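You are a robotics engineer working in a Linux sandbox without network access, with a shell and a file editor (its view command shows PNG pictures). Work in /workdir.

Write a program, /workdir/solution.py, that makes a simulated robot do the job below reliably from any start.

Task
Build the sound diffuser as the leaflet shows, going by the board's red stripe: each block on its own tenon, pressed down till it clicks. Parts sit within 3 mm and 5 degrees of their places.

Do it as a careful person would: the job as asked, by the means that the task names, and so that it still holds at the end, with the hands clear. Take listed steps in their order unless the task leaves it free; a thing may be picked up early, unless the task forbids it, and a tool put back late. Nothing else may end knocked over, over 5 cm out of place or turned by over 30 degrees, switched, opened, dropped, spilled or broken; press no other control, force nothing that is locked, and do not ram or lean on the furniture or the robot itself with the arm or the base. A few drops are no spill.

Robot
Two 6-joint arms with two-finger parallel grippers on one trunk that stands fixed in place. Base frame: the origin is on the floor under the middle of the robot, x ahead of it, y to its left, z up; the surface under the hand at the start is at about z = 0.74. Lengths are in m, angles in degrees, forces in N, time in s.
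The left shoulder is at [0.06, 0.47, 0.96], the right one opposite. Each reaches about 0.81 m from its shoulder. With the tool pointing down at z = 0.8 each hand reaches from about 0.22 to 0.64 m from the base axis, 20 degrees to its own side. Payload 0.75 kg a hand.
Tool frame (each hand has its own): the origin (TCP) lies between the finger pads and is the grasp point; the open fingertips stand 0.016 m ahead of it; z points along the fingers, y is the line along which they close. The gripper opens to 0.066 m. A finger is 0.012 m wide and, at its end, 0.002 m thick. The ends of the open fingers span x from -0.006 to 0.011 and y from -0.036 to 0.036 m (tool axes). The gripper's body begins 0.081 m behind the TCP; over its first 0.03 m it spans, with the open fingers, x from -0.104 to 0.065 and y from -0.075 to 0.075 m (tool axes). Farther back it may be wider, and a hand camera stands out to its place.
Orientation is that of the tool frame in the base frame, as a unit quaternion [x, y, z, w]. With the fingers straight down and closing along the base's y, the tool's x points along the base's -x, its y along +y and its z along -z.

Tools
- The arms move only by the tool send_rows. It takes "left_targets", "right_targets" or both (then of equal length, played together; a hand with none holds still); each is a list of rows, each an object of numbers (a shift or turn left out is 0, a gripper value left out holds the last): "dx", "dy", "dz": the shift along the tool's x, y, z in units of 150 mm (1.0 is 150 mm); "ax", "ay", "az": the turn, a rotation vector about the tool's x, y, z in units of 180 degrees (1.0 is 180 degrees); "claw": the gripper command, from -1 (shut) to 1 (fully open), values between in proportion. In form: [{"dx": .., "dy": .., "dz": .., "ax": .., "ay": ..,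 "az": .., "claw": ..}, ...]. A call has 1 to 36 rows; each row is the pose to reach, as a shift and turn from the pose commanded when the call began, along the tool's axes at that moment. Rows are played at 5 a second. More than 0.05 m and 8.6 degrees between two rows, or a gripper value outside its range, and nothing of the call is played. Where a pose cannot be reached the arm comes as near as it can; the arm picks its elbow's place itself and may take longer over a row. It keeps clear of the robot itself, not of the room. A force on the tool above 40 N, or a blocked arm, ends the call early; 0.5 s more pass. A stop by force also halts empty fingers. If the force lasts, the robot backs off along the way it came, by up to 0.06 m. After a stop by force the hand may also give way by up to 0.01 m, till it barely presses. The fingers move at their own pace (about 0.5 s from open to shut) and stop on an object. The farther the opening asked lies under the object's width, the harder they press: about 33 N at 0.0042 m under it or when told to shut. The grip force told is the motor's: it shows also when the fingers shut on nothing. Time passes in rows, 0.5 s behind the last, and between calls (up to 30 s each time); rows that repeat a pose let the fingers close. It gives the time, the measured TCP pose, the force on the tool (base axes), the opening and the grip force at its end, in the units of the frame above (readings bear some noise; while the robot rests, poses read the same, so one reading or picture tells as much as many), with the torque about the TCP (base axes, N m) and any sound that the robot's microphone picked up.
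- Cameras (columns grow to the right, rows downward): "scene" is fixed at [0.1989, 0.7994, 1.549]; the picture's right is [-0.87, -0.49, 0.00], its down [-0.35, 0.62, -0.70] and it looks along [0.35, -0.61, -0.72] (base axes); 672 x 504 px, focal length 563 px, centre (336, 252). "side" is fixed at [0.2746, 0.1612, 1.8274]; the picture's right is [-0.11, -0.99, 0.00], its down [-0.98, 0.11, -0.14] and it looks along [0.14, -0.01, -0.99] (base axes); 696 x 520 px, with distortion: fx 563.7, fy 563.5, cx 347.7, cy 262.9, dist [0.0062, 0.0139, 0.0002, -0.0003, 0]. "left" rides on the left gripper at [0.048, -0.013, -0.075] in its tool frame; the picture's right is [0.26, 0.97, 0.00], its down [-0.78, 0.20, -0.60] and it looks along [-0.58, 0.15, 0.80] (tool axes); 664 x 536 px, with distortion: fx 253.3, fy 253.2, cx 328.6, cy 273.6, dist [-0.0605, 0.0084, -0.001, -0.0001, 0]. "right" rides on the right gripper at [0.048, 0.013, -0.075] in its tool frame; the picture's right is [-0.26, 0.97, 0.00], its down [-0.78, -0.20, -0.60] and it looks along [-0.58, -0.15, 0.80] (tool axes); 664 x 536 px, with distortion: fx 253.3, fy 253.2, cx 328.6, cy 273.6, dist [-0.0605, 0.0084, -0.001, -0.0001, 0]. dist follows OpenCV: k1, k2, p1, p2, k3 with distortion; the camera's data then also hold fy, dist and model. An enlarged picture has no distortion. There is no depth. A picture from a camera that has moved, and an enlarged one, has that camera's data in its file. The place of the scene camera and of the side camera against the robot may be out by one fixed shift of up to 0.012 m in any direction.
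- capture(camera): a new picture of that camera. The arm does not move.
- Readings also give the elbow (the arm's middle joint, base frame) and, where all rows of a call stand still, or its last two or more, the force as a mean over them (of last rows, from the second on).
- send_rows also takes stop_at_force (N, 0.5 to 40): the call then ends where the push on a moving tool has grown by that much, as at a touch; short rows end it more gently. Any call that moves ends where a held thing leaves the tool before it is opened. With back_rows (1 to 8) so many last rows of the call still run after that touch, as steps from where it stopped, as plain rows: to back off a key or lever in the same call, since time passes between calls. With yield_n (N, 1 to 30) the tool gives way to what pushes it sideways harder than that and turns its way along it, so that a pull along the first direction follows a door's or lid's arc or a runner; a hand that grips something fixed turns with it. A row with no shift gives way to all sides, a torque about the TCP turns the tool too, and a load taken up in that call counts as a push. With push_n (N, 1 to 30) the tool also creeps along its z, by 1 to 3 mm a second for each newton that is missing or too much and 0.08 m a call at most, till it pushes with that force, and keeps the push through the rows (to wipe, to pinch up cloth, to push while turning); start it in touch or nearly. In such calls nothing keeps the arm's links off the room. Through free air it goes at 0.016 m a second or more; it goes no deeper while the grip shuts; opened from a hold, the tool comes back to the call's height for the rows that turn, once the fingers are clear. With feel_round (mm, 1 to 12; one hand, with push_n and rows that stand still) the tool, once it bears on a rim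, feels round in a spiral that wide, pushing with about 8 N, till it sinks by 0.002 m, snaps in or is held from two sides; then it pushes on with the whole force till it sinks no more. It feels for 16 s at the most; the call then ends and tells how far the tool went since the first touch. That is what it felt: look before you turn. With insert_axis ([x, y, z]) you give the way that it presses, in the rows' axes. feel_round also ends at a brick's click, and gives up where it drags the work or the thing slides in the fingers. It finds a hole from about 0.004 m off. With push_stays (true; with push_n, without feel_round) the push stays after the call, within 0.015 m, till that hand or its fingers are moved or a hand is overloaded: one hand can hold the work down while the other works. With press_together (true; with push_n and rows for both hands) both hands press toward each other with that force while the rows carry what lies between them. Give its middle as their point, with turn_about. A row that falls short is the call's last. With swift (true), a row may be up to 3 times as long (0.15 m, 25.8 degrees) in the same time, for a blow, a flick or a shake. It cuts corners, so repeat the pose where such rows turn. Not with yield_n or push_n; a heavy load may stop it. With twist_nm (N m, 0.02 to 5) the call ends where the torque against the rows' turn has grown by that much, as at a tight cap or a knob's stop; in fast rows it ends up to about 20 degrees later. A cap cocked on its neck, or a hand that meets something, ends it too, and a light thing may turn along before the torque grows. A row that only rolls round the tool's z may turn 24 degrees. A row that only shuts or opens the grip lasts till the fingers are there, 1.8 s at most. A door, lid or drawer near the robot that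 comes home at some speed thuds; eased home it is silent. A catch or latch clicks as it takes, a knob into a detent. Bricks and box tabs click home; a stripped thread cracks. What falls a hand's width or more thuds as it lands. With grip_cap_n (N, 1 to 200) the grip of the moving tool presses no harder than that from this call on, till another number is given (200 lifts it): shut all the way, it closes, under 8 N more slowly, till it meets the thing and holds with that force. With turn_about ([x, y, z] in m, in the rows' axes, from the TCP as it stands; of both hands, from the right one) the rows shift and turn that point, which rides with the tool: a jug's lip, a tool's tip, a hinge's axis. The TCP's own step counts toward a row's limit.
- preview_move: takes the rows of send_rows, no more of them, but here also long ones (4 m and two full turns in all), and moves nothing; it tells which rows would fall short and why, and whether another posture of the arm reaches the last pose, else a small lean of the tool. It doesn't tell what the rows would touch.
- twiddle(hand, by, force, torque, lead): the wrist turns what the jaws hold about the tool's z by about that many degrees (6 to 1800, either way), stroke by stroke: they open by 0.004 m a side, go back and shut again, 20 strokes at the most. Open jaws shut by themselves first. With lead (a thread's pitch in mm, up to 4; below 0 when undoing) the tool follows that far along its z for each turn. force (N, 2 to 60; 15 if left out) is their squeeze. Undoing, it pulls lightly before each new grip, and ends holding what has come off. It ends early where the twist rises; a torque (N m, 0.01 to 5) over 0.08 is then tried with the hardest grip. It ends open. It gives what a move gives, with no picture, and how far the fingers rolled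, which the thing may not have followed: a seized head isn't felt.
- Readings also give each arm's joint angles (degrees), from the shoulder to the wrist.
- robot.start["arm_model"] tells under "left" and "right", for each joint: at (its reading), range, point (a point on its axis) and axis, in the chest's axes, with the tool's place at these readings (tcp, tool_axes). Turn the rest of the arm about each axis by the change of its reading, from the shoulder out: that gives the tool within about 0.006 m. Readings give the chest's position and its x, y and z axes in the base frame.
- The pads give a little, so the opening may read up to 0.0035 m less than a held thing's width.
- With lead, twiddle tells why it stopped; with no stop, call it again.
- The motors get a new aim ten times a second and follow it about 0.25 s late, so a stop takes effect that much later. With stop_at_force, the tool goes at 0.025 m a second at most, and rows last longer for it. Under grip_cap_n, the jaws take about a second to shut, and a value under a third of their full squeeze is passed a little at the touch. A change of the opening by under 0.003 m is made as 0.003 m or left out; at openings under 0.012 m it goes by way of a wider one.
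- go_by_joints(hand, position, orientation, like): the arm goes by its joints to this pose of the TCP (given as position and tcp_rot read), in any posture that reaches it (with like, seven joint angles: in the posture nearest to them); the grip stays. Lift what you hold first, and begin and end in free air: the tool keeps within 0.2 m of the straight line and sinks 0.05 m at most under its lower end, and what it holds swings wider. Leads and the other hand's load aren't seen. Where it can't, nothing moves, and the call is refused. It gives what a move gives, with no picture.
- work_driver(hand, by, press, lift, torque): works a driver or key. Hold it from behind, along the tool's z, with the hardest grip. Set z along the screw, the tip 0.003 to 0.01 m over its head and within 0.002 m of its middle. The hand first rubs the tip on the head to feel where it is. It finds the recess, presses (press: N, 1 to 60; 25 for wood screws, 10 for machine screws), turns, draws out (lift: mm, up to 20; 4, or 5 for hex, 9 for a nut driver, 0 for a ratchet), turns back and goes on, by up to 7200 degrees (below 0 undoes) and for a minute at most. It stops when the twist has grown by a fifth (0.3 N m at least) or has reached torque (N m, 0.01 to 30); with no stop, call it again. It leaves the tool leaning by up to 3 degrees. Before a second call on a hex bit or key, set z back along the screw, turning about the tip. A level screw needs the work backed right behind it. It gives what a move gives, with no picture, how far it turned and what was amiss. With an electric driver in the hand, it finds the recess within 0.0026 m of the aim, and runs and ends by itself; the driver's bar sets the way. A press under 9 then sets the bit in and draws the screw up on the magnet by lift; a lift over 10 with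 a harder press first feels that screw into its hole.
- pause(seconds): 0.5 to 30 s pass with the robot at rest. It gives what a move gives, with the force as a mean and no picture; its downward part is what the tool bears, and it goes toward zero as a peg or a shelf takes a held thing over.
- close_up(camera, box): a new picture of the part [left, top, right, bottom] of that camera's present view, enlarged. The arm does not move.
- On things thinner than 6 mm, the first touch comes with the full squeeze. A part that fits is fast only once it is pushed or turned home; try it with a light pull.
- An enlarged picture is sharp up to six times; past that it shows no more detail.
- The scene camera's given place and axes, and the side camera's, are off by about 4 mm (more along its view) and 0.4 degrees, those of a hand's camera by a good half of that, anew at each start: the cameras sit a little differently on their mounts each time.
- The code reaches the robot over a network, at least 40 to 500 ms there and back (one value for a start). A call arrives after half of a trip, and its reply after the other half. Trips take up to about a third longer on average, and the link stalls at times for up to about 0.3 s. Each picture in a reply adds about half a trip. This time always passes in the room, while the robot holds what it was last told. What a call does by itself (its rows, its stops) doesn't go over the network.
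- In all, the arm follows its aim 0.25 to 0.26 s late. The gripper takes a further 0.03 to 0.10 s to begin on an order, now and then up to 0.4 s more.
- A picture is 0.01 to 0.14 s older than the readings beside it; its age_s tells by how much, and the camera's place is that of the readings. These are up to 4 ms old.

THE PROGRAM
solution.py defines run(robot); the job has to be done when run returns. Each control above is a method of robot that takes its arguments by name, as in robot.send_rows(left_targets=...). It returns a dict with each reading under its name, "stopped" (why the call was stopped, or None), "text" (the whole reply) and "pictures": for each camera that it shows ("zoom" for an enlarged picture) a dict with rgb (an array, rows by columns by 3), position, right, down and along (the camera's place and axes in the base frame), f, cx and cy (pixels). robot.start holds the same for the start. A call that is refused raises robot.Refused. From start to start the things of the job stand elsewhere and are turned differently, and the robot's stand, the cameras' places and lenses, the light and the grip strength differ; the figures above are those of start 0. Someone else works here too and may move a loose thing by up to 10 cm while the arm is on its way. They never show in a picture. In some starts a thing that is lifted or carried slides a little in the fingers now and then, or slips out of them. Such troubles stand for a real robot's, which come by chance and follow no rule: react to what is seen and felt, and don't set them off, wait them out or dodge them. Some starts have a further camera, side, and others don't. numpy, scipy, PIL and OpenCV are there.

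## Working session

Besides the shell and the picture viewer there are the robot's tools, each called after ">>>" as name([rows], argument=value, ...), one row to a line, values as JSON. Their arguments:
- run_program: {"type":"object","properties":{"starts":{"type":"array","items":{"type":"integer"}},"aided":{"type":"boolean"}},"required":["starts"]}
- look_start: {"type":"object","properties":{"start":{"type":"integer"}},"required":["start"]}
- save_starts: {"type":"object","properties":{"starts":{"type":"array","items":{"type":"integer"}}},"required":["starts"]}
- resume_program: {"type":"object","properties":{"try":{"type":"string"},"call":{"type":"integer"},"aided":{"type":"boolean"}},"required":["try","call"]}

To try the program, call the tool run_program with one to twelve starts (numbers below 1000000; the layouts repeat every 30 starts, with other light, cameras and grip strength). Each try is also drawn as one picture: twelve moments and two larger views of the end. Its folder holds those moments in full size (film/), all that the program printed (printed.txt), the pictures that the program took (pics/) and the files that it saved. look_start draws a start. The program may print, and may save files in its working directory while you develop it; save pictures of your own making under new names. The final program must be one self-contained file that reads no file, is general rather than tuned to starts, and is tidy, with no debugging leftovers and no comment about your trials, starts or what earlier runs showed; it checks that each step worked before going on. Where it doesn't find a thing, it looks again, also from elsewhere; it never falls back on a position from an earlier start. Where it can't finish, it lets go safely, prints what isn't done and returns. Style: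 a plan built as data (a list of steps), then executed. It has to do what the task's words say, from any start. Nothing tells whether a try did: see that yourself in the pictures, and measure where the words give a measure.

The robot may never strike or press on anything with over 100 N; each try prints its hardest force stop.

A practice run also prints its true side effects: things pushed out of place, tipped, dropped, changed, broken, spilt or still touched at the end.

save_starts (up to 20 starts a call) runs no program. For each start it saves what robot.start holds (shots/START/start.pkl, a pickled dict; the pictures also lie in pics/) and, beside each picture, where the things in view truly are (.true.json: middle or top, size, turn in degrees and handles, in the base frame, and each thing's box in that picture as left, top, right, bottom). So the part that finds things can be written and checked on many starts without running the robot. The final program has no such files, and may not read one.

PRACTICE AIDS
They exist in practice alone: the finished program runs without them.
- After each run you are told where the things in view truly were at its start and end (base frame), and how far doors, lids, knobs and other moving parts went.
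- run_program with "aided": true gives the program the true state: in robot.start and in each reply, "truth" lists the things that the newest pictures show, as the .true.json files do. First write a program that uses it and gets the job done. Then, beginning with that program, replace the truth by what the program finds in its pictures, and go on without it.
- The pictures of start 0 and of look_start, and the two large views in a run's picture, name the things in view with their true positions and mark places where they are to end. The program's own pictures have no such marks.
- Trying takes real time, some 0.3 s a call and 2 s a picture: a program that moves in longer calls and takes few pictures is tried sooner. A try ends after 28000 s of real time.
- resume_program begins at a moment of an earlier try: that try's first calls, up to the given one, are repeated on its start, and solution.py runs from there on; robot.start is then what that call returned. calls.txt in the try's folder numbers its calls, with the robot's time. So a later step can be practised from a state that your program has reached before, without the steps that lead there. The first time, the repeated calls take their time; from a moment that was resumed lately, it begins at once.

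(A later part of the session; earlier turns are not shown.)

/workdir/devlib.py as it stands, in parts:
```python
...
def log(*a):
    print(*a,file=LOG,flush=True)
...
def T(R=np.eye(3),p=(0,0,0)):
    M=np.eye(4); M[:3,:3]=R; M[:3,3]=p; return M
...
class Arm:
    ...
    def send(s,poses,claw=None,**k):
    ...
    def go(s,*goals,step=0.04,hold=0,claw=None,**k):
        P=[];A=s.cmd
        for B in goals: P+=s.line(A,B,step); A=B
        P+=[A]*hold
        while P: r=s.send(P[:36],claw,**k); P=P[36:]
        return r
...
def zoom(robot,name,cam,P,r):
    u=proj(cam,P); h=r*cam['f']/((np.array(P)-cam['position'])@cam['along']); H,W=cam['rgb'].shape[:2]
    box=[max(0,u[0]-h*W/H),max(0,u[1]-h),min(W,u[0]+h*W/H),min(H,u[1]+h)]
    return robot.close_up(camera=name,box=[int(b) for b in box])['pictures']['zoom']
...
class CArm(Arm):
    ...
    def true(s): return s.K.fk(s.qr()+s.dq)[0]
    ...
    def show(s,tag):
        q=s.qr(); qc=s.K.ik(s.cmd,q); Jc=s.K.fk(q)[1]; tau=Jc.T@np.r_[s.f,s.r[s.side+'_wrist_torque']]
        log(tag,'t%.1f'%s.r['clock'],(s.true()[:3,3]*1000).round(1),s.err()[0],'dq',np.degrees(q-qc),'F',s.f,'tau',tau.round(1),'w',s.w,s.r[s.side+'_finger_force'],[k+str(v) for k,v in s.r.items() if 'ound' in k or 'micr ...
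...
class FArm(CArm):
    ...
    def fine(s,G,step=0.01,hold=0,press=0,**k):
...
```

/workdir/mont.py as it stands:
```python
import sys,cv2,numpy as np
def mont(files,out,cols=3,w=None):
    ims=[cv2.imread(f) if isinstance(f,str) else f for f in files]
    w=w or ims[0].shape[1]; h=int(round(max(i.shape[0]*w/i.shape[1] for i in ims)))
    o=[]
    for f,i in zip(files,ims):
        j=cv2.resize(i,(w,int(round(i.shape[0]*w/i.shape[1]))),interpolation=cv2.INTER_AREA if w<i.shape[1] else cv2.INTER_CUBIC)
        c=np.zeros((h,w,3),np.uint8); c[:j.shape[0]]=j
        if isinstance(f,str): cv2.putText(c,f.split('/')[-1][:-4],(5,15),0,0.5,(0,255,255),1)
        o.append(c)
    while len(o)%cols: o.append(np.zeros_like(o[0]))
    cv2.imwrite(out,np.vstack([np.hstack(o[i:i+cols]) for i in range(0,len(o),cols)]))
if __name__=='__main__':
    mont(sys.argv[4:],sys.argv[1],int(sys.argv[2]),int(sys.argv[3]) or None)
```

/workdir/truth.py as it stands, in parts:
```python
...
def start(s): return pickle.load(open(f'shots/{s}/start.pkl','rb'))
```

```bash
cd /workdir && python3 mont.py view/m.png 2 600 runs/009_start0/pics/089_zoom.png runs/009_start0/pics/093_zoom.png runs/009_start0/pics/101_zoom.png runs/009_start0/pics/104_zoom.png; head -30 runs/008_start0/log.txt | cut -c1-250; sed -n 50,80p runs/008_start0/calls.txt; ls runs/008_start0
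```

```text
sync t50.4 [375.7 201.  895.5] [0. 0. 0.] dq [ 0.  0.  0. -0. -0.  0.] F [-10.6   8.6  -0.1] tau [0.  0.7 4.3 0.2 2.5 0. ] w 0.0329 0.0 []
board [np.float64(0.47206779962611123), np.float64(0.6332203312204518), 863] [408.06 193.16 761.62] [  0.07  -0.06 -93.82]
== [0.468, 0.378, 0.744] 0.024 (3, 3) (0, 0)
grip t57.8 [469.9 377.7 763.2] [4.7 0.6 3.3] dq [-0.21  0.16 -1.24 -0.04  1.16 -0.12] F [-6.6  2.4  3.9] tau [-0.4 -0.5  1.8 -0.   1.1  0. ] w 0.0343 32.8 []
inhand [  0.27   0.72 109.  ] [ 0.95 -0.11 19.78] [-0.6  -0.41 -0.49]
board [  0.53   0.71 427.  ] [408.43 194.33 760.82] [ 0.16 -0.05  0.12]
block in cell [ 3.    1.72 20.04] [ 1.3  -0.08  0.1 ]
inhand [  0.27   0.74 109.  ] [ 0.88 -0.07 19.83] [-0.11 -0.12 -0.11]
board [  0.54   0.7  431.  ] [408.1  194.04 760.58] [ 0.21 -0.01  0.02]
block in cell [ 1.74  2.02 16.68] [ 0.8  -0.05  0.23]
in t65.7 [370.1 160.  784.8] [ 4.1 -1.5  4. ] dq [-0.14  0.03 -1.08 -0.27  0.96 -0.08] F [ 1.4 -3.3  6.2] tau [ 0.6 -3.  -2.4  0.3 -0.3  0. ] w 0.0343 32.9 []
press t66.6 [370.4 160.2 782.2] [ 4.3 -1.3  3.9] dq [-0.18 -0.04 -0.92 -0.26  0.72 -0.12] F [ 2.7 -2.4  6.4] tau [-0.1 -3.2 -2.6  0.  -0.4  0. ] w 0.0343 33.2 []
    [0.15 0.75 1.91] [ 0.48  0.25 -0.06]
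press t67.4 [370.2 160.  780.8] [ 4.1 -1.5  5. ] dq [-0.15 -0.18 -0.93 -0.26  0.86 -0.09] F [ 2.  -1.4  7.7] tau [-0.3 -3.5 -2.4 -0.  -0.1  0.1] w 0.0343 33.0 []
    [-0.03  0.54  0.51] [ 0.49  0.25 -0.05]
press t68.2 [370.4 159.9 780.7] [ 4.3 -1.6  7.4] dq [-0.12 -0.5  -0.92 -0.36  1.09 -0.  ] F [-1.9  1.3  9.9] tau [ 0.1 -3.6 -1.   0.1  0.8  0.1] w 0.0343 33.2 []
    [0.22 0.47 0.4 ] [ 0.49  0.13 -0.05]
press t69.0 [370.7 159.7 780.6] [ 4.6 -1.8  9.8] dq [-0.14 -0.84 -0.88 -0.34  1.23 -0.03] F [-4.8  2.6 15.3] tau [ 0.6 -5.4 -0.9  0.2  1.5  0. ] w 0.0343 33.0 []
    [0.58 0.26 0.31] [ 0.38  0.02 -0.04]
press t69.8 [370.7 159.7 780.7] [ 4.6 -1.8 12.4] dq [-0.14 -1.17 -0.9  -0.34  1.57 -0.03] F [-6.5  6.2 20.5] tau [ 0.  -6.9 -0.5  0.   2.4  0. ] w 0.0343 33.3 []
    [0.58 0.26 0.41] [ 0.38  0.02 -0.05]
press t70.6 [370.8 159.7 780.6] [ 4.7 -1.8 14.8] dq [-0.15 -1.47 -0.93 -0.34  1.9  -0.04] F [-5.2  2.6 23.8] tau [ 0.7 -8.8 -2.5  0.2  1.8  0. ] w 0.0343 33.1 []
    [0.68 0.27 0.31] [ 0.38  0.02 -0.04]
press t71.4 [371.3 159.7 779.3] [ 5.2 -1.9 16. ] dq [-0.19 -1.65 -0.88 -0.33  1.87  0.02] F [-5.8  4.6 25. ] tau [ 0.2 -9.  -2.   0.2  2.2  0.1] w 0.0339 32.5 []
    [ 1.25  0.18 -0.99] [ 0.27 -0.1   0.08]
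pull t72.3 [369.5 161.9 781.5] [ -1.7   2.3 -11.7] dq [ 0.02  1.71 -0.34 -0.22 -0.    0.05] F [-1.9 -0.2 -4.6] tau [ 0.6  1.9  1.2  0.3 -0.1  0.1] w 0.0339 32.3 []
clock: 71.4
left_position: [0.3718, 0.1631, 0.7795]
left_tcp_rot: [0.066, 0.998, 0.012, -0.005]
left_ft_force: [-5.8, 4.6, 25.0]
50 47.1 s send_rows
51 47.1 s capture
52 48.2 s send_rows
53 49.4 s send_rows
54 50.4 s go_by_joints
55 50.5 s capture
56 51.4 s send_rows
57 53.0 s send_rows
58 54.4 s send_rows
59 54.5 s capture
60 56.1 s send_rows
61 56.2 s capture
62 57.8 s send_rows
63 59.4 s send_rows
64 61.2 s send_rows
65 62.8 s send_rows
66 62.8 s capture
67 63.7 s send_rows
68 63.8 s capture
69 64.7 s send_rows
70 65.7 s send_rows
71 65.8 s capture
72 66.6 s send_rows
73 67.4 s send_rows
74 68.2 s send_rows
75 69.0 s send_rows
76 69.8 s send_rows
77 70.6 s send_rows
78 71.4 s send_rows
79 71.5 s capture
80 72.3 s send_rows
calls.txt
film
film.png
log.txt
pics
printed.txt
rec.pkl
solution.py
```

View /workdir/view/m.png

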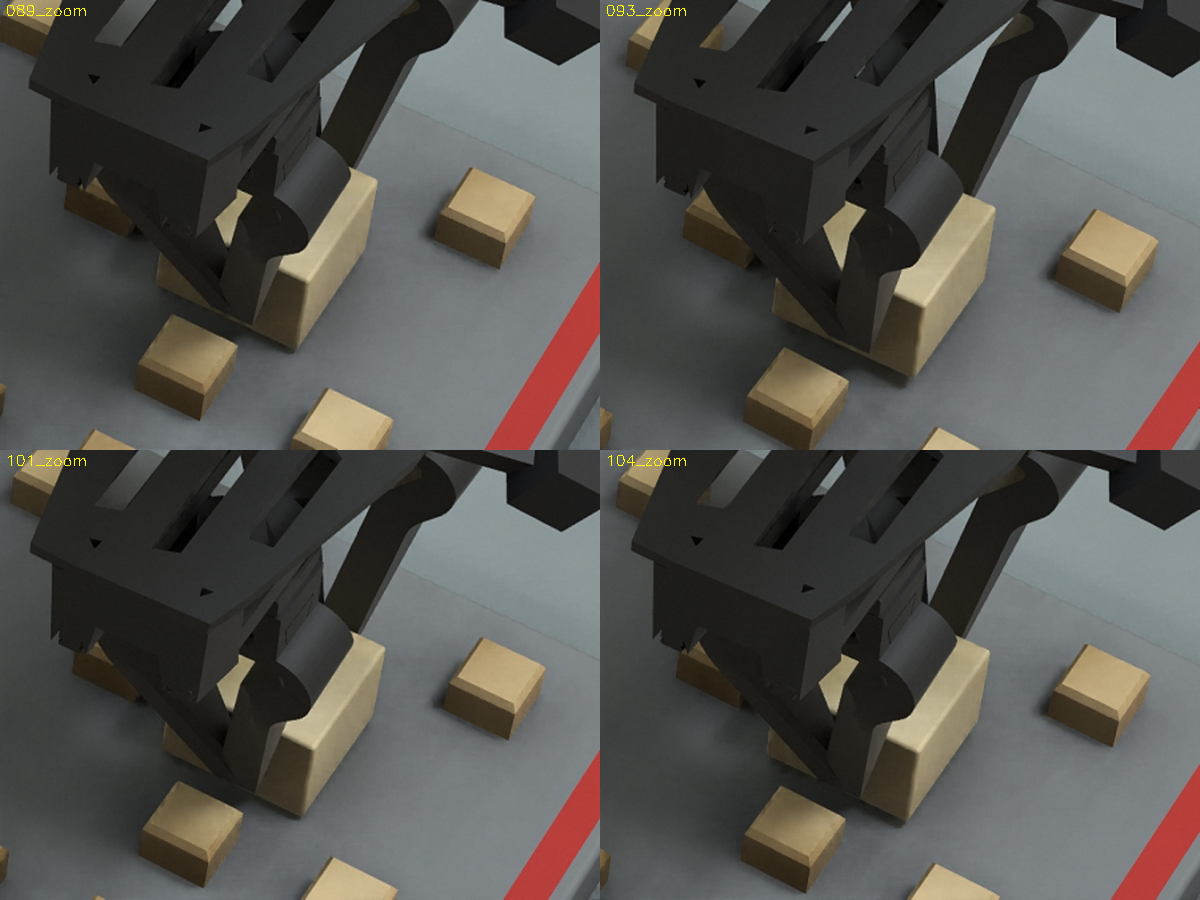

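```bash
cd /workdir && grep -n "NEW" runs/008_start0/solution.py; sed -n '/^def run/,$p' runs/008_start0/solution.py; cat runs/008_start0/printed.txt | tail -5
```

```text
30:        if new: log('NEW',new,{k:v for k,v in r.items() if not k.startswith(('left','right','chest','text'))})
def run(robot):
    L=FArm(robot,'left',[-0.33,0.11,-0.16,1.99,-0.37,1.48])
    mount=T(Rot.from_matrix(np.array([[255.42,-775.78,-576.99],[966.83,205.17,152.13],[0.36,-596.71,802.46]])/1000).as_matrix(),[0.04766,-0.01258,-0.07481])@T(rv(np.radians([.15,.23,.14])),[.00154,0,-.00168])
    B=T(rv([0,0,np.radians(-94.1)]),[0.407,0.1945,0.762]); parts=board(); placed=[]
    def blk(h): return Solid([(-.0175,.0175,-.0175,.0175,0),(-.0175,.0175,-.0175,.0175,h)],0.002)
    def fingers(w):
        return [(Solid([(x0,x1,*sorted((g*(w/2+y0),g*(w/2+y1))),z) for x0,x1,y0,y1,z in ((-.03,.03,.006,.031,-.076),(-.03,.03,.005,.031,-.04),(-.003,.011,-.001,.004,.017))],0.01),L.true()) for g in(-1,1)]
    def look(tag,extra=()):
        pic=robot.capture(camera='left')['pictures']['left']; rec(tag,pic,read=L.read,q=L.q,w=L.w,true=L.true()); dump(); return View(pic)
    L.sync(down([0.38,0.2,0.9],-4))
    v=look('board'); cam,*q=fit(v,inv(B)@L.true()@mount,parts); B2=L.true()@mount@inv(cam); log('board',q,B2[:3,3]*1000,np.degrees(lg(B2[:3,:3])))
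    B=T(rv([0,0,lg(B2[:3,:3])[2]]),[*B2[:2,3],0.762])
    for p,h,cell,off in (([0.468,0.378,0.744],0.024,(3,3),(0,0)),([0.465,0.449,0.744],0.024,(2,1),(0,0.003)),([0.462,0.524,0.744],0.024,(1,0),(0.002,0.002)),([0.532,0.454,0.744],0.048,(0,2),(0.004,0))):
        log('==',p,h,cell,off)
        p=np.array(p)+[0.002,-0.001,h]
        L.got(down([*L.true()[:2,3],0.93],-4)); L.got(down([*p[:2],0.93],2),claw=0.7); L.fine(down(p+[0,0,0.05],2),step=0.03); look('over')
        L.fine(down(p+[0,0,-0.001],2),step=0.015); look('at')
        L.send([L.cmd],claw=-1); L.show('grip'); G=L.true()
        inh=inv(G)@T(rv([0,0,np.radians(2)]),p-[0.002,0,h])
        L.go(T(p=[0,0,0.93-p[2]])@L.cmd)
        goal=B@T(rv([0,0,np.pi/2]),[(cell[1]-2)*0.037,(2-cell[0])*0.037,0]); up=lambda z:T(p=[off[0],off[1],z])
        top=max([0.011]+[x for x in placed])
        L.got(down([*goal[:2,3],0.93],-4)); L.fine(up(top+0.012)@goal@inv(inh),step=0.03)
        for it in range(2):
            v=look('hover'); C=L.true()@mount
            c2,*q=fit(v,inv(inh)@mount,[(blk(h),T())],[(a,inv(L.true()@inh)@b) for a,b in fingers(0.035)],sig=(8,6,4,3,2,1.5,1,1,.7),W=(1,1,1),pr=(1e3,1e5)); new=mount@inv(c2); log('inhand',np.array(q),new[:3,3]*1000,np.degrees(lg(new[:3,:3]@inh[:3,:3].T))); inh=new
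            cam,*q=fit(v,inv(B)@C,parts,[(a,inv(B)@b) for a,b in fingers(0.035)+[(blk(h),L.true()@inh)]]); B2=C@inv(cam); log('board',np.array(q),B2[:3,3]*1000,np.degrees(lg(B2[:3,:3]@B[:3,:3].T)))
            goal=B2@T(rv([0,0,np.pi/2]),[(cell[1]-2)*0.037,(2-cell[0])*0.037,0]); X=inv(goal)@L.true()@inh; log('block in cell',X[:3,3]*1000,np.degrees(lg(X[:3,:3])))
            L.fine(up(top+0.008-0.004*it)@goal@inv(inh))
        L.fine(up(0.008)@goal@inv(inh),step=0.005); L.show('in'); look('in')
        for k in range(10):
            r=L.send([T(p=[0,0,-0.0025])@L.cmd]); L.show('press'); X=inv(goal)@L.true()@inh; log('   ',X[:3,3]*1000,np.degrees(lg(X[:3,:3])))
            new=[l for l in r['text'].split('\n') if not l.startswith(('left','right','chest','clock'))]
            if L.f[2]>24: break
        look('pressed'); L.send([T(p=[0,0,0.014])@L.read]); L.show('pull'); log(r['text'] if cell==(3,3) else '')
        L.send([L.read],claw=0.4); L.go(T(p=[0,0,0.05])@L.cmd); look('after')
        parts=[(a,M) for a,M in parts if np.linalg.norm(M[:2,3]-[(cell[1]-2)*0.037,(2-cell[0])*0.037])>0.001]+[(blk(h),T(p=[(cell[1]-2)*0.037,(2-cell[0])*0.037,0]))]; placed.append(h)
```

```bash
cd /workdir && cat > exp.py <<'EOF'
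def run(robot):
    L=FArm(robot,'left',[-0.33,0.11,-0.16,1.99,-0.37,1.48]); L.claw=-1
    log(robot.start['text']); log(sorted(robot.start))
    keys=set(robot.start)
    def note(tag,r=None):
        L.show(tag); log('    ',{k:v for k,v in L.r.items() if k not in keys},L.r['stopped'],[l[:22] for l in L.r['text'].split('\n')])
    L.cmd=T(p=-np.array([4.1,-1.5,4.])/1000)@L.read
    note('start')
    L.send([T(p=[0,0,-0.001])@L.cmd]); note('light')
    L.go(T(p=[0,0,0.012])@L.cmd,step=0.005); note('pull')
    L.go(T(p=[0,0,-0.012])@L.cmd,step=0.005); note('back')
    for i in range(8):
        L.send([T(p=[0,0,-0.0015])@L.cmd]); note('press')
    L.go(T(p=[0,0,0.028])@L.cmd,step=0.005); note('pull')
EOF
cat devlib.py exp.py > solution.py
```

```text
(no output)
```

>>> resume_program(try="008_start0", call=70)

```text
start 0: the program ran to its end; ended at 77 s after 12 calls; force stops 0; side effects: diffuser cream is still touched; picture: runs/010_start0/film.png
truly, at the start (base frame, m): diffuser board middle [0.535, 0.196, 0.756], turned -94.0 degrees; low block middle [0.462, 0.524, 0.756], turned -88.0 degrees; low block middle [0.47, -0.023, 0.756], turned -90.0 degrees; low block middle [0.465, 0.449, 0.756], turned -88.0 degrees; low block middle [0.353, -0.107, 0.752], turned -79.0 degrees; low block middle [0.468, 0.378, 0.756], turned -88.0 degrees; short block middle [0.455, -0.182, 0.761], turned 48.0 degrees; short block middle [0.529, 0.525, 0.768], turned -88.0 degrees; short block middle [0.537, -0.025, 0.768], turned -90.0 degrees; short block middle [0.532, 0.454, 0.768], turned -88.0 degrees; medium block middle [0.537, -0.094, 0.78], turned -90.0 degrees; medium block middle [0.535, 0.382, 0.78], turned -88.0 degrees; medium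 block middle [0.537, -0.167, 0.78], turned -90.0 degrees; medium block middle [0.596, 0.528, 0.78], turned -88.0 degrees; medium block middle [0.604, -0.025, 0.78], turned -90.0 degrees; tall block middle [0.599, 0.458, 0.792], turned -88.0 degrees
truly, at the end (base frame, m): diffuser board middle [0.397, 0.201, 0.756], turned -96.0 degrees; low block middle [0.462, 0.524, 0.756], turned -88.0 degrees; low block middle [0.47, -0.023, 0.756], turned -90.0 degrees; low block middle [0.465, 0.449, 0.756], turned -88.0 degrees; low block middle [0.353, -0.107, 0.752], turned -79.0 degrees; low block middle [0.363, 0.167, 0.777], turned -95.0 degrees; short block middle [0.455, -0.182, 0.761], turned 48.0 degrees; short block middle [0.529, 0.525, 0.768], turned -88.0 degrees; short block middle [0.537, -0.025, 0.768], turned -90.0 degrees; short block middle [0.532, 0.454, 0.768], turned -88.0 degrees; medium block middle [0.537, -0.094, 0.78], turned -90.0 degrees; medium block middle [0.535, 0.382, 0.78], turned -88.0 degrees; medium block middle [0.537, -0.167, 0.78], turned -90.0 degrees; medium block middle [0.595, 0.528, 0.78], turned -88.0 degrees; medium block middle [0.604, -0.025, 0.78], turned -90.0 degrees; tall block middle [0.599, 0.458, 0.792], turned -88.0 degrees
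```

```bash
cd /workdir && cat runs/010_start0/log.txt | cut -c1-700
```

```text
clock: 65.7
left_position: [0.3708, 0.1636, 0.7849]
left_tcp_rot: [0.067, 0.998, 0.015, -0.009]
left_ft_force: [1.8, -2.5, 4.7]
left_wrist_torque: [0.13, 0.27, 0.03]
left_grip_width: 0.0343
left_finger_force: 33.1
left_joint angles: [44.9, 33.2, 0.0, 97.1, -0.7, 51.6, 37.5]
left_elbow: [0.2122, 0.319, 1.1789]
right_position: [0.3193, -0.1531, 1.0552]
right_tcp_rot: [0.0, 1.0, -0.004, -0.003]
right_ft_force: [0.4, 0.5, 0.1]
right_wrist_torque: [0.01, 0.0, 0.01]
right_grip_width: 0.0661
right_finger_force: 0.0
right_joint angles: [50.7, 10.2, 0.0, 77.8, 0.0, 92.7, 50.6]
right_elbow: [0.131, -0.3828, 1.2449]
left joints allow a turn about the tool's z of: [210.0, -130.0]
chest position: [0.0001, -0.0, 0.9601]
chest axes: [[1.0, 0.0, 0.0], [0.0, 1.0, 0.0], [0.0, 0.0, 1.0]]
['arm_model', 'chest axes', 'chest position', 'clock', "left joints allow a turn about the tool's z of", 'left_elbow', 'left_finger_force', 'left_ft_force', 'left_grip_width', 'left_joint angles', 'left_position', 'left_tcp_rot', 'left_wrist_torque', 'pictures', 'right_elbow', 'right_finger_force', 'right_ft_force', 'right_grip_width', 'right_joint angles', 'right_position', 'right_tcp_rot', 'right_wrist_torque', 'stopped', 'text']
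start t65.7 [370.2 160.1 784.7] [ 4.1 -1.5  4. ] dq [-0.24  0.07 -1.15  0.    1.07 -0.25] F [ 1.8 -2.5  4.7] tau [ 0.2 -2.3 -2.   0.2 -0.3  0. ] w 0.0343 33.1 []
     {} None ['clock: 65.7', 'left_position: [0.3708', 'left_tcp_rot: [0.067, ', 'left_ft_force: [1.8, -', 'left_wrist_torque: [0.', 'left_grip_width: 0.034', 'left_finger_force: 33.', 'left_joint angles: [44', 'left_elbow: [0.2122, 0', 'right_position: [0.319', 'right_tcp_rot: [0.0, 1', 'right_ft_force: [0.4, ', 'right_wrist_torque: [0', 'right_grip_width: 0.06', 'right_finger_force: 0.', 'right_joint angles: [5', 'right_elbow: [0.131, -', 'left joints allow a tu', 'chest position: [0.000', 'chest axes: [[1.0, 0.0']
light t66.5 [370.1 160.  783.7] [ 4.  -1.6  4. ] dq [-0.23 -0.01 -0.99  0.01  0.84 -0.24] F [ 2.3 -2.4  5.8] tau [ 0.  -2.8 -2.3  0.  -0.4 -0. ] w 0.0343 32.9 []
     {} None ['clock: 66.5', 'left_position: [0.3707', 'left_tcp_rot: [0.067, ', 'left_ft_force: [2.3, -', 'left_wrist_torque: [0.', 'left_grip_width: 0.034', 'left_finger_force: 32.', 'left_joint angles: [44', 'left_elbow: [0.2122, 0', 'right_position: [0.319', 'right_tcp_rot: [0.0, 1', 'right_ft_force: [-0.5,', 'right_wrist_torque: [0', 'right_grip_width: 0.06', 'right_finger_force: 0.', 'right_joint angles: [5', 'right_elbow: [0.131, -', 'left joints allow a tu', 'chest position: [0.000', 'chest axes: [[1.0, 0.0']
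pull t67.7 [367.6 162.5 783.8] [ 1.5  1.  -7.8] dq [-0.2   1.41 -0.74 -0.08  0.13 -0.27] F [ 2.  -2.2 -5.4] tau [ 0.1  1.4 -0.4  0.1 -1.1  0. ] w 0.0343 32.8 []
     {} None ['clock: 67.7', 'left_position: [0.3682', 'left_tcp_rot: [0.068, ', 'left_ft_force: [2.0, -', 'left_wrist_torque: [-0', 'left_grip_width: 0.034', 'left_finger_force: 32.', 'left_joint angles: [44', 'left_elbow: [0.2122, 0', 'right_position: [0.319', 'right_tcp_rot: [0.0, 1', 'right_ft_force: [-0.5,', 'right_wrist_torque: [0', 'right_grip_width: 0.06', 'right_finger_force: 0.', 'right_joint angles: [5', 'right_elbow: [0.131, -', 'left joints allow a tu', 'chest position: [0.000', 'chest axes: [[1.0, 0.0']
back t68.9 [367.9 162.3 783.6] [1.8 0.8 4. ] dq [-0.25 -0.02 -0.95  0.04  1.7  -0.41] F [-2.8  1.6  9.4] tau [ 0.4 -3.  -0.3  0.1  1.2 -0. ] w 0.0343 32.8 []
     {} None ['clock: 68.9', 'left_position: [0.3685', 'left_tcp_rot: [0.068, ', 'left_ft_force: [-2.8, ', 'left_wrist_torque: [0.', 'left_grip_width: 0.034', 'left_finger_force: 32.', 'left_joint angles: [44', 'left_elbow: [0.2122, 0', 'right_position: [0.319', 'right_tcp_rot: [0.0, 1', 'right_ft_force: [0.4, ', 'right_wrist_torque: [-', 'right_grip_width: 0.06', 'right_finger_force: 0.', 'right_joint angles: [5', 'right_elbow: [0.131, -', 'left joints allow a tu', 'chest position: [0.0, ', 'chest axes: [[1.0, 0.0']
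press t69.7 [368.  162.5 781.4] [1.9 0.9 3.3] dq [-0.27 -0.02 -0.78  0.05  1.37 -0.55] F [-1.4 -0.1  8.9] tau [ 0.5 -3.2 -1.1  0.1  0.8 -0. ] w 0.0343 33.3 []
     {} None ['clock: 69.7', 'left_position: [0.3686', 'left_tcp_rot: [0.069, ', 'left_ft_force: [-1.4, ', 'left_wrist_torque: [0.', 'left_grip_width: 0.034', 'left_finger_force: 33.', 'left_joint angles: [44', 'left_elbow: [0.2119, 0', 'right_position: [0.319', 'right_tcp_rot: [0.0, 1', 'right_ft_force: [0.6, ', 'right_wrist_torque: [0', 'right_grip_width: 0.06', 'right_finger_force: 0.', 'right_joint angles: [5', 'right_elbow: [0.131, -', 'left joints allow a tu', 'chest position: [0.0, ', 'chest axes: [[1.0, 0.0']
press t70.5 [368.  162.3 781.1] [1.9 0.7 4.5] dq [-0.22 -0.19 -0.75 -0.04  1.43 -0.44] F [-2.5  1.8 11.3] tau [ 0.2 -4.  -0.9  0.1  1.1 -0. ] w 0.0343 32.9 []
     {} None ['clock: 70.5', 'left_position: [0.3686', 'left_tcp_rot: [0.069, ', 'left_ft_force: [-2.5, ', 'left_wrist_torque: [0.', 'left_grip_width: 0.034', 'left_finger_force: 32.', 'left_joint angles: [44', 'left_elbow: [0.2131, 0', 'right_position: [0.319', 'right_tcp_rot: [0.0, 1', 'right_ft_force: [-0.8,', 'right_wrist_torque: [-', 'right_grip_width: 0.06', 'right_finger_force: 0.', 'right_joint angles: [5', 'right_elbow: [0.131, -', 'left joints allow a tu', 'chest position: [-0.00', 'chest axes: [[1.0, 0.0']
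press t71.3 [368.1 162.3 781. ] [2.  0.7 5.9] dq [-0.23 -0.36 -0.78 -0.05  1.63 -0.57] F [-4.7  2.6 12.9] tau [ 0.7 -4.3 -0.4  0.2  1.5 -0.1] w 0.0343 32.9 []
     {} None ['clock: 71.3', 'left_position: [0.3687', 'left_tcp_rot: [0.07, 0', 'left_ft_force: [-4.7, ', 'left_wrist_torque: [0.', 'left_grip_width: 0.034', 'left_finger_force: 32.', 'left_joint angles: [44', 'left_elbow: [0.2131, 0', 'right_position: [0.319', 'right_tcp_rot: [0.0, 1', 'right_ft_force: [0.4, ', 'right_wrist_torque: [-', 'right_grip_width: 0.06', 'right_finger_force: 0.', 'right_joint angles: [5', 'right_elbow: [0.131, -', 'left joints allow a tu', 'chest position: [-0.00', 'chest axes: [[1.0, 0.0']
press t72.1 [368.1 162.2 781. ] [2.  0.6 7.3] dq [-0.26 -0.56 -0.74  0.06  1.71 -0.67] F [-3.6  2.9 15.4] tau [ 0.2 -5.4 -1.1  0.1  1.5 -0. ] w 0.0339 32.9 []
     {} None ['clock: 72.1', 'left_position: [0.3687', 'left_tcp_rot: [0.07, 0', 'left_ft_force: [-3.6, ', 'left_wrist_torque: [0.', 'left_grip_width: 0.033', 'left_finger_force: 32.', 'left_joint angles: [44', 'left_elbow: [0.2131, 0', 'right_position: [0.319', 'right_tcp_rot: [0.0, 1', 'right_ft_force: [0.7, ', 'right_wrist_torque: [0', 'right_grip_width: 0.06', 'right_finger_force: 0.', 'right_joint angles: [5', 'right_elbow: [0.131, -', 'left joints allow a tu', 'chest position: [-0.00', 'chest axes: [[1.0, 0.0']
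press t72.8 [368.3 162.2 780.8] [2.2 0.6 8.6] dq [-0.28 -0.71 -0.79  0.07  1.91 -0.69] F [-5.   3.5 17.5] tau [ 0.5 -6.  -0.9  0.2  1.9 -0. ] w 0.0339 33.1 []
     {} None ['clock: 72.8', 'left_position: [0.3689', 'left_tcp_rot: [0.07, 0', 'left_ft_force: [-5.0, ', 'left_wrist_torque: [0.', 'left_grip_width: 0.033', 'left_finger_force: 33.', 'left_joint angles: [44', 'left_elbow: [0.2131, 0', 'right_position: [0.319', 'right_tcp_rot: [0.0, 1', 'right_ft_force: [0.4, ', 'right_wrist_torque: [0', 'right_grip_width: 0.06', 'right_finger_force: 0.', 'right_joint angles: [5', 'right_elbow: [0.131, -', 'left joints allow a tu', 'chest position: [-0.00', 'chest axes: [[1.0, 0.0']
press t73.7 [368.3 162.3 780.2] [2.2 0.7 9.6] dq [-0.25 -0.89 -0.69 -0.03  1.91 -0.6 ] F [-3.2  1.4 21. ] tau [ 0.6 -8.  -2.8  0.2  1.3 -0. ] w 0.0339 33.2 []
     {} None ['clock: 73.7', 'left_position: [0.3689', 'left_tcp_rot: [0.07, 0', 'left_ft_force: [-3.2, ', 'left_wrist_torque: [0.', 'left_grip_width: 0.033', 'left_finger_force: 33.', 'left_joint angles: [44', 'left_elbow: [0.2131, 0', 'right_position: [0.319', 'right_tcp_rot: [0.0, 1', 'right_ft_force: [-0.4,', 'right_wrist_torque: [-', 'right_grip_width: 0.06', 'right_finger_force: 0.', 'right_joint angles: [5', 'right_elbow: [0.131, -', 'left joints allow a tu', 'chest position: [-0.00', 'chest axes: [[1.0, 0.0']
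press t74.4 [368.5 162.3 780.1] [ 2.3  0.7 10.9] dq [-0.27 -1.13 -0.56 -0.01  1.86 -0.52] F [-4.3  3.1 23. ] tau [ 0.3 -8.5 -2.4  0.1  1.8  0. ] w 0.0343 33.3 []
     {} None ['clock: 74.4', 'left_position: [0.369,', 'left_tcp_rot: [0.069, ', 'left_ft_force: [-4.3, ', 'left_wrist_torque: [0.', 'left_grip_width: 0.034', 'left_finger_force: 33.', 'left_joint angles: [44', 'left_elbow: [0.2131, 0', 'right_position: [0.319', 'right_tcp_rot: [0.0, 1', 'right_ft_force: [-0.4,', 'right_wrist_torque: [0', 'right_grip_width: 0.06', 'right_finger_force: 0.', 'right_joint angles: [5', 'right_elbow: [0.131, -', 'left joints allow a tu', 'chest position: [-0.00', 'chest axes: [[1.0, 0.0']
press t75.2 [368.6 162.3 779.8] [ 2.4  0.7 12.2] dq [-0.28 -1.29 -0.59 -0.01  2.04 -0.53] F [-7.   4.1 23.5] tau [ 0.8 -8.2 -1.4  0.3  2.3  0. ] w 0.0339 32.7 []
     {} None ['clock: 75.2', 'left_position: [0.3691', 'left_tcp_rot: [0.069, ', 'left_ft_force: [-7.0, ', 'left_wrist_torque: [0.', 'left_grip_width: 0.033', 'left_finger_force: 32.', 'left_joint angles: [44', 'left_elbow: [0.2131, 0', 'right_position: [0.319', 'right_tcp_rot: [0.0, 1', 'right_ft_force: [0.5, ', 'right_wrist_torque: [-', 'right_grip_width: 0.06', 'right_finger_force: 0.', 'right_joint angles: [5', 'right_elbow: [0.131, -', 'left joints allow a tu', 'chest position: [-0.00', 'chest axes: [[1.0, 0.0']
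pull t77.0 [365.2 165.6 781.6] [ -0.8   4.1 -14. ] dq [-0.29  2.08 -0.43 -0.07  0.05 -0.47] F [ 2.8 -3.3 -8.9] tau [ 0.2  2.7 -0.2 -0.  -1.4 -0. ] w 0.0339 32.6 []
     {} None ['clock: 77.0', 'left_position: [0.3659', 'left_tcp_rot: [0.069, ', 'left_ft_force: [2.8, -', 'left_wrist_torque: [-0', 'left_grip_width: 0.033', 'left_finger_force: 32.', 'left_joint angles: [44', 'left_elbow: [0.2131, 0', 'right_position: [0.319', 'right_tcp_rot: [0.0, 1', 'right_ft_force: [0.0, ', 'right_wrist_torque: [0', 'right_grip_width: 0.06', 'right_finger_force: 0.', 'right_joint angles: [5', 'right_elbow: [0.131, -', 'left joints allow a tu', 'chest position: [0.000', 'chest axes: [[1.0, 0.0']
```

```bash
cd /workdir && cat > exp.py <<'EOF'
def run(robot):
    L=FArm(robot,'left',[-0.33,0.11,-0.16,1.99,-0.37,1.48]); L.claw=-1
    keys=set(robot.start); heads={l.split(':')[0] for l in robot.start['text'].split('\n')}
    def note(tag,r=None):
        L.show(tag); x=({k:v for k,v in L.r.items() if k not in keys and k!='truth'},L.r['stopped'],[l for l in L.r['text'].split('\n') if l.split(':')[0] not in heads])
        if any(x): log('    !!',x)
    def pic():
        r=robot.capture(camera='scene'); zoom(robot,'scene',r['pictures']['scene'],[0.37,0.16,0.77],0.05)
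        log([t for t in r['truth'] if 0.3<t['centre'][0]<0.42 and t['centre'][1]>0])
    L.cmd=T(p=-np.array([4.1,-1.5,5.])/1000)@L.read
    G=L.true()
    note('start'); pic()
    L.send([L.cmd]*2,claw=0.4); L.go(T(p=[0,0,0.06])@L.cmd); L.send([L.cmd]*2,claw=-1); note('up'); pic()
    L.fine(T(p=[0.002,0,0.024])@G,step=0.005); note('over')
    for i in range(22):
        L.send([T(p=[0,0,-0.002])@L.cmd]); note('press')
        if L.r['stopped']: break
    pic()
    L.go(T(p=[0,0,0.06])@L.cmd,step=0.005); note('up'); pic()
EOF
cat devlib.py exp.py > solution.py
```

```text
(no output)
```

>>> resume_program(try="008_start0", call=73, aided=true)

```text
start 0: the program ran to its end; ended at 86 s after 25 calls; force stops 1, the hardest at 40 N; side effects: none; picture: runs/011_start0/film.png
truly, at the start (base frame, m): diffuser board middle [0.535, 0.196, 0.756], turned -94.0 degrees; low block middle [0.462, 0.524, 0.756], turned -88.0 degrees; low block middle [0.47, -0.023, 0.756], turned -90.0 degrees; low block middle [0.465, 0.449, 0.756], turned -88.0 degrees; low block middle [0.353, -0.107, 0.752], turned -79.0 degrees; low block middle [0.468, 0.378, 0.756], turned -88.0 degrees; short block middle [0.455, -0.182, 0.761], turned 48.0 degrees; short block middle [0.529, 0.525, 0.768], turned -88.0 degrees; short block middle [0.537, -0.025, 0.768], turned -90.0 degrees; short block middle [0.532, 0.454, 0.768], turned -88.0 degrees; medium block middle [0.537, -0.094, 0.78], turned -90.0 degrees; medium block middle [0.535, 0.382, 0.78], turned -88.0 degrees; medium block middle [0.537, -0.167, 0.78], turned -90.0 degrees; medium block middle [0.596, 0.528, 0.78], turned -88.0 degrees; medium block middle [0.604, -0.025, 0.78], turned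 -90.0 degrees; tall block middle [0.599, 0.458, 0.792], turned -88.0 degrees
truly, at the end (base frame, m): diffuser board middle [0.4, 0.198, 0.756], turned -94.0 degrees; low block middle [0.462, 0.524, 0.756], turned -88.0 degrees; low block middle [0.47, -0.023, 0.756], turned -90.0 degrees; low block middle [0.465, 0.449, 0.756], turned -88.0 degrees; low block middle [0.353, -0.107, 0.752], turned -79.0 degrees; low block middle [0.367, 0.164, 0.774], turned -94.0 degrees; short block middle [0.455, -0.182, 0.761], turned 48.0 degrees; short block middle [0.529, 0.525, 0.768], turned -88.0 degrees; short block middle [0.537, -0.025, 0.768], turned -90.0 degrees; short block middle [0.532, 0.454, 0.768], turned -88.0 degrees; medium block middle [0.537, -0.094, 0.78], turned -90.0 degrees; medium block middle [0.535, 0.382, 0.78], turned -88.0 degrees; medium block middle [0.537, -0.167, 0.78], turned -90.0 degrees; medium block middle [0.595, 0.528, 0.78], turned -88.0 degrees; medium block middle [0.604, -0.025, 0.78], turned -90.0 degrees; tall block middle [0.599, 0.458, 0.792], turned -88.0 degrees
```

```bash
cd /workdir && cat runs/011_start0/log.txt | cut -c1-900
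```

```text
start t67.4 [370.3 160.  780.8] [ 4.1 -1.5  5. ] dq [-0.24 -0.06 -1.15  0.    1.21 -0.25] F [ 1.5 -2.   7. ] tau [ 0.1 -3.2 -2.2  0.2 -0.2  0.1] w 0.0343 33.1 []
[{'name': 'diffuser board', 'centre': [0.401, 0.197, 0.756], 'size': [0.2, 0.212, 0.033], 'yaw': -94.0, 'tilt': 0, 'foot_top_z': [0.74, 0.773]}, {'name': 'low block', 'centre': [0.368, 0.162, 0.775], 'size': [0.035, 0.035, 0.024], 'yaw': -94.0, 'tilt': 1, 'foot_top_z': [0.763, 0.788]}]
up t71.0 [364.9 165.6 820.7] [ -0.8   4.5 -15. ] dq [-0.25  2.55 -0.95 -0.24  1.15 -0.47] F [-1.5  1.2 -7.3] tau [ 0.   3.1  2.1  0.2 -0.   0. ] w 0.0 25.4 []
    !! ({'left_mean force': [0.3, -0.78, -7.2], 'right_mean force': [-0.11, 0.16, 0.14]}, None, ['left_mean force: [0.3, -0.78, -7.2]', 'right_mean force: [-0.11, 0.16, 0.14]'])
[{'name': 'diffuser board', 'centre': [0.4, 0.198, 0.756], 'size': [0.2, 0.212, 0.033], 'yaw': -94.0, 'tilt': 0, 'foot_top_z': [0.74, 0.773]}, {'name': 'low block', 'centre': [0.366, 0.164, 0.775], 'size': [0.035, 0.035, 0.024], 'yaw': -95.0, 'tilt': 0, 'foot_top_z': [0.763, 0.787]}]
over t72.7 [373.4 164.3 801.8] [3.3 0.9 4.7] dq [-0.33 -0.   -1.11 -0.15  1.64 -0.29] F [-5.1  4.4  8.1] tau [ 0.2 -2.1  1.1  0.1  1.8 -0. ] w 0.0 25.1 []
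press t73.5 [373.7 164.1 801.5] [3.6 0.7 6.4] dq [-0.3  -0.2  -1.17 -0.24  1.8  -0.22] F [-6.5  7.4 11.3] tau [-0.4 -3.   1.5 -0.1  2.4  0. ] w 0.0 25.5 []
press t74.3 [375.  162.9 801.5] [ 4.8 -0.5  8.4] dq [-0.35 -0.4  -1.3  -0.11  1.74 -0.23] F [-2.1  2.9 13.4] tau [-0.2 -4.9 -1.3 -0.2  1.3 -0. ] w 0.0 26.2 []
press t75.0 [375.3 162.3 801.3] [ 5.1 -1.1 10.1] dq [-0.33 -0.68 -1.19 -0.08  1.59 -0.34] F [ 0.2 -0.3 15.5] tau [ 0.1 -6.3 -3.2 -0.1  0.6 -0. ] w 0.0 26.2 []
press t75.8 [375.8 161.8 801.2] [ 5.6 -1.6 12. ] dq [-0.34 -0.89 -1.27 -0.06  1.71 -0.36] F [-1.7  0.7 18.8] tau [ 0.3 -7.5 -3.2  0.1  1.   0. ] w 0.0 25.5 []
NEW ['heard: snap'] {'stopped': None, 'clock': 76.6, 'heard': 'snap', 'truth': [{'name': 'diffuser board', 'centre': [0.4, 0.198, 0.756], 'size': [0.2, 0.212, 0.033], 'yaw': -94.0, 'tilt': 0, 'foot_top_z': [0.74, 0.773]}, {'name': 'low block', 'centre': [0.462, 0.524, 0.756], 'size': [0.035, 0.035, 0.024], 'yaw': -88.0, 'tilt': 0, 'foot_top_z': [0.744, 0.768]}, {'name': 'low block', 'centre': [0.47, -0.023, 0.756], 'size': [0.035, 0.035, 0.024], 'yaw': -90.0, 'tilt': 0, 'foot_top_z': [0.744, 0.768]}, {'name': 'low block', 'centre': [0.465, 0.449, 0.756], 'size': [0.035, 0.035, 0.024], 'yaw': -88.0, 'tilt': 0, 'foot_top_z': [0.744, 0.768]}, {'name': 'low block', 'centre': [0.353, -0.107, 0.752], 'size': [0.035, 0.035, 0.024], 'yaw': -79.0, 'tilt': 0, 'foot_top_z': [0.74, 0.764]}, {'name': 'low block', 'centre': [0.367, 0.164, 0.774], 'size': [0.035, 0.035, 0.024], 'yaw': -94.0, 'tilt': 1,
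press t76.6 [376.  161.9 800.3] [ 5.8 -1.6 13.1] dq [-0.39 -1.04 -1.25  0.04  1.77 -0.48] F [-5.1  4.7 21.1] tau [ 0.1 -7.8 -1.8 -0.   1.9 -0. ] w 0.0 25.5 []
    !! ({'heard': 'snap'}, None, ['heard: snap'])
press t77.4 [376.2 161.7 800.3] [ 6.  -1.8 15.1] dq [-0.39 -1.24 -1.36  0.05  2.08 -0.48] F [-5.2  4.5 24.5] tau [ 0.2 -9.1 -2.5  0.   2.1 -0. ] w 0.0 26.2 []
press t78.2 [376.8 161.4 800.3] [ 6.5 -2.1 17.1] dq [-0.41 -1.49 -1.39  0.06  2.2  -0.52] F [-5.8  6.  27. ] tau [ -0.1 -10.   -2.5  -0.    2.4  -0. ] w 0.0 25.5 []
press t79.0 [376.9 161.1 800.3] [ 6.7 -2.4 19.1] dq [-0.37 -1.73 -1.43 -0.03  2.39 -0.43] F [-9.7  8.6 26.8] tau [ 0.3 -9.2 -0.7  0.1  3.3 -0. ] w 0.0 26.3 []
press t79.8 [377.7 160.4 800.4] [ 7.4 -3.1 21.2] dq [-0.34 -1.97 -1.5  -0.1   2.45 -0.35] F [-7.   7.4 31. ] tau [ -0.2 -11.5  -2.7  -0.1   2.8  -0. ] w 0.0 25.2 []
press t80.6 [378.  160.2 800.4] [ 7.7 -3.3 23.2] dq [-0.36 -2.25 -1.46 -0.09  2.53 -0.38] F [-8.5  9.6 34.7] tau [ -0.5 -12.6  -2.5  -0.1   3.4  -0. ] w 0.0 25.9 []
press t81.3 [378.5 159.7 800.3] [ 8.2 -3.8 25.1] dq [-0.36 -2.47 -1.52 -0.07  2.64 -0.4 ] F [-9.7 10.5 36.1] tau [ -0.4 -13.1  -2.3  -0.1   3.6   0. ] w 0.0 26.2 []
STOP stopped in row 1 (left hand): the force on the tool passed its limit at 40 N (the readings are from after the stop); the commanded pose is now the measured one
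NEW ['stopped in row 1 (left hand): the force on the tool passed its limit at 40 N (the readings are from after the stop); the commanded pose is now the measured one'] {'stopped': 'stopped in row 1 (left hand): the force on the tool passed its limit at 40 N (the readings are from after the stop); the commanded pose is now the measured one', 'clock': 82.5, 'stops so far': '1, the hardest at 40 N', 'stopped in row 1 (left hand)': 'the force on the tool passed its limit at 40 N (the readings are from after the stop); the commanded pose is now the measured one', 'truth': [{'name': 'diffuser board', 'centre': [0.4, 0.198, 0.756], 'size': [0.2, 0.212, 0.033], 'yaw': -94.0, 'tilt': 0, 'foot_top_z': [0.74, 0.773]}, {'name': 'low block', 'centre': [0.462, 0.524, 0.756], 'size': [0.035, 0.035, 0.024], 'yaw': -88.0, 'tilt': 0, 'foot_top_z': [0.744, 0.768]}, {'name': 'low block', 'centre': [0.47, -0
press t82.5 [378.6 157.1 800.7] [0. 0. 0.] dq [ 0.  0. -0. -0.  0.  0.] F [-0.1 -1.8 -0.7] tau [ 0.6 -0.2 -0.6  0.3 -0.5 -0. ] w 0.0098 0.1 []
    !! ({'stops so far': '1, the hardest at 40 N', 'stopped in row 1 (left hand)': 'the force on the tool passed its limit at 40 N (the readings are from after the stop); the commanded pose is now the measured one'}, 'stopped in row 1 (left hand): the force on the tool passed its limit at 40 N (the readings are from after the stop); the commanded pose is now the measured one', ['stops so far: 1, the hardest at 40 N', 'stopped in row 1 (left hand): the force on the tool passed its limit at 40 N (the readings are from after the stop); the commanded pose is now the measured one'])
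[{'name': 'diffuser board', 'centre': [0.4, 0.198, 0.756], 'size': [0.2, 0.212, 0.033], 'yaw': -94.0, 'tilt': 0, 'foot_top_z': [0.74, 0.773]}, {'name': 'low block', 'centre': [0.367, 0.164, 0.774], 'size': [0.035, 0.035, 0.024], 'yaw': -94.0, 'tilt': 0, 'foot_top_z': [0.762, 0.786]}]
up t85.9 [375.1 162.  846.4] [ -3.1   5.3 -14.3] dq [-0.18  1.55  0.53 -0.08 -0.06 -0.01] F [-0.8  0.3 -9.1] tau [ 0.1  3.8  2.2  0.2 -0.2  0.1] w 0.0 0.0 []
    !! ({'stops so far': '1, the hardest at 40 N'}, None, ['stops so far: 1, the hardest at 40 N'])
[{'name': 'diffuser board', 'centre': [0.4, 0.198, 0.756], 'size': [0.2, 0.212, 0.033], 'yaw': -94.0, 'tilt': 0, 'foot_top_z': [0.74, 0.773]}, {'name': 'low block', 'centre': [0.367, 0.164, 0.774], 'size': [0.035, 0.035, 0.024], 'yaw': -94.0, 'tilt': 0, 'foot_top_z': [0.762, 0.786]}]
```

```bash
cd /workdir
python3 mont.py view/m.png 4 450 $(for s in 1 2 3 5 7 8 11 13 14 17 22 26; do echo shots/$s/pics/*_scene.png; done); python3 - <<'EOF'
import cv2
im=cv2.imread('/workdir/runs/011_start0/film.png'); print(im.shape)
cv2.imwrite('/workdir/view/f.png',im[im.shape[0]//2:])
EOF
```

```text
(1000, 1280, 3)
```

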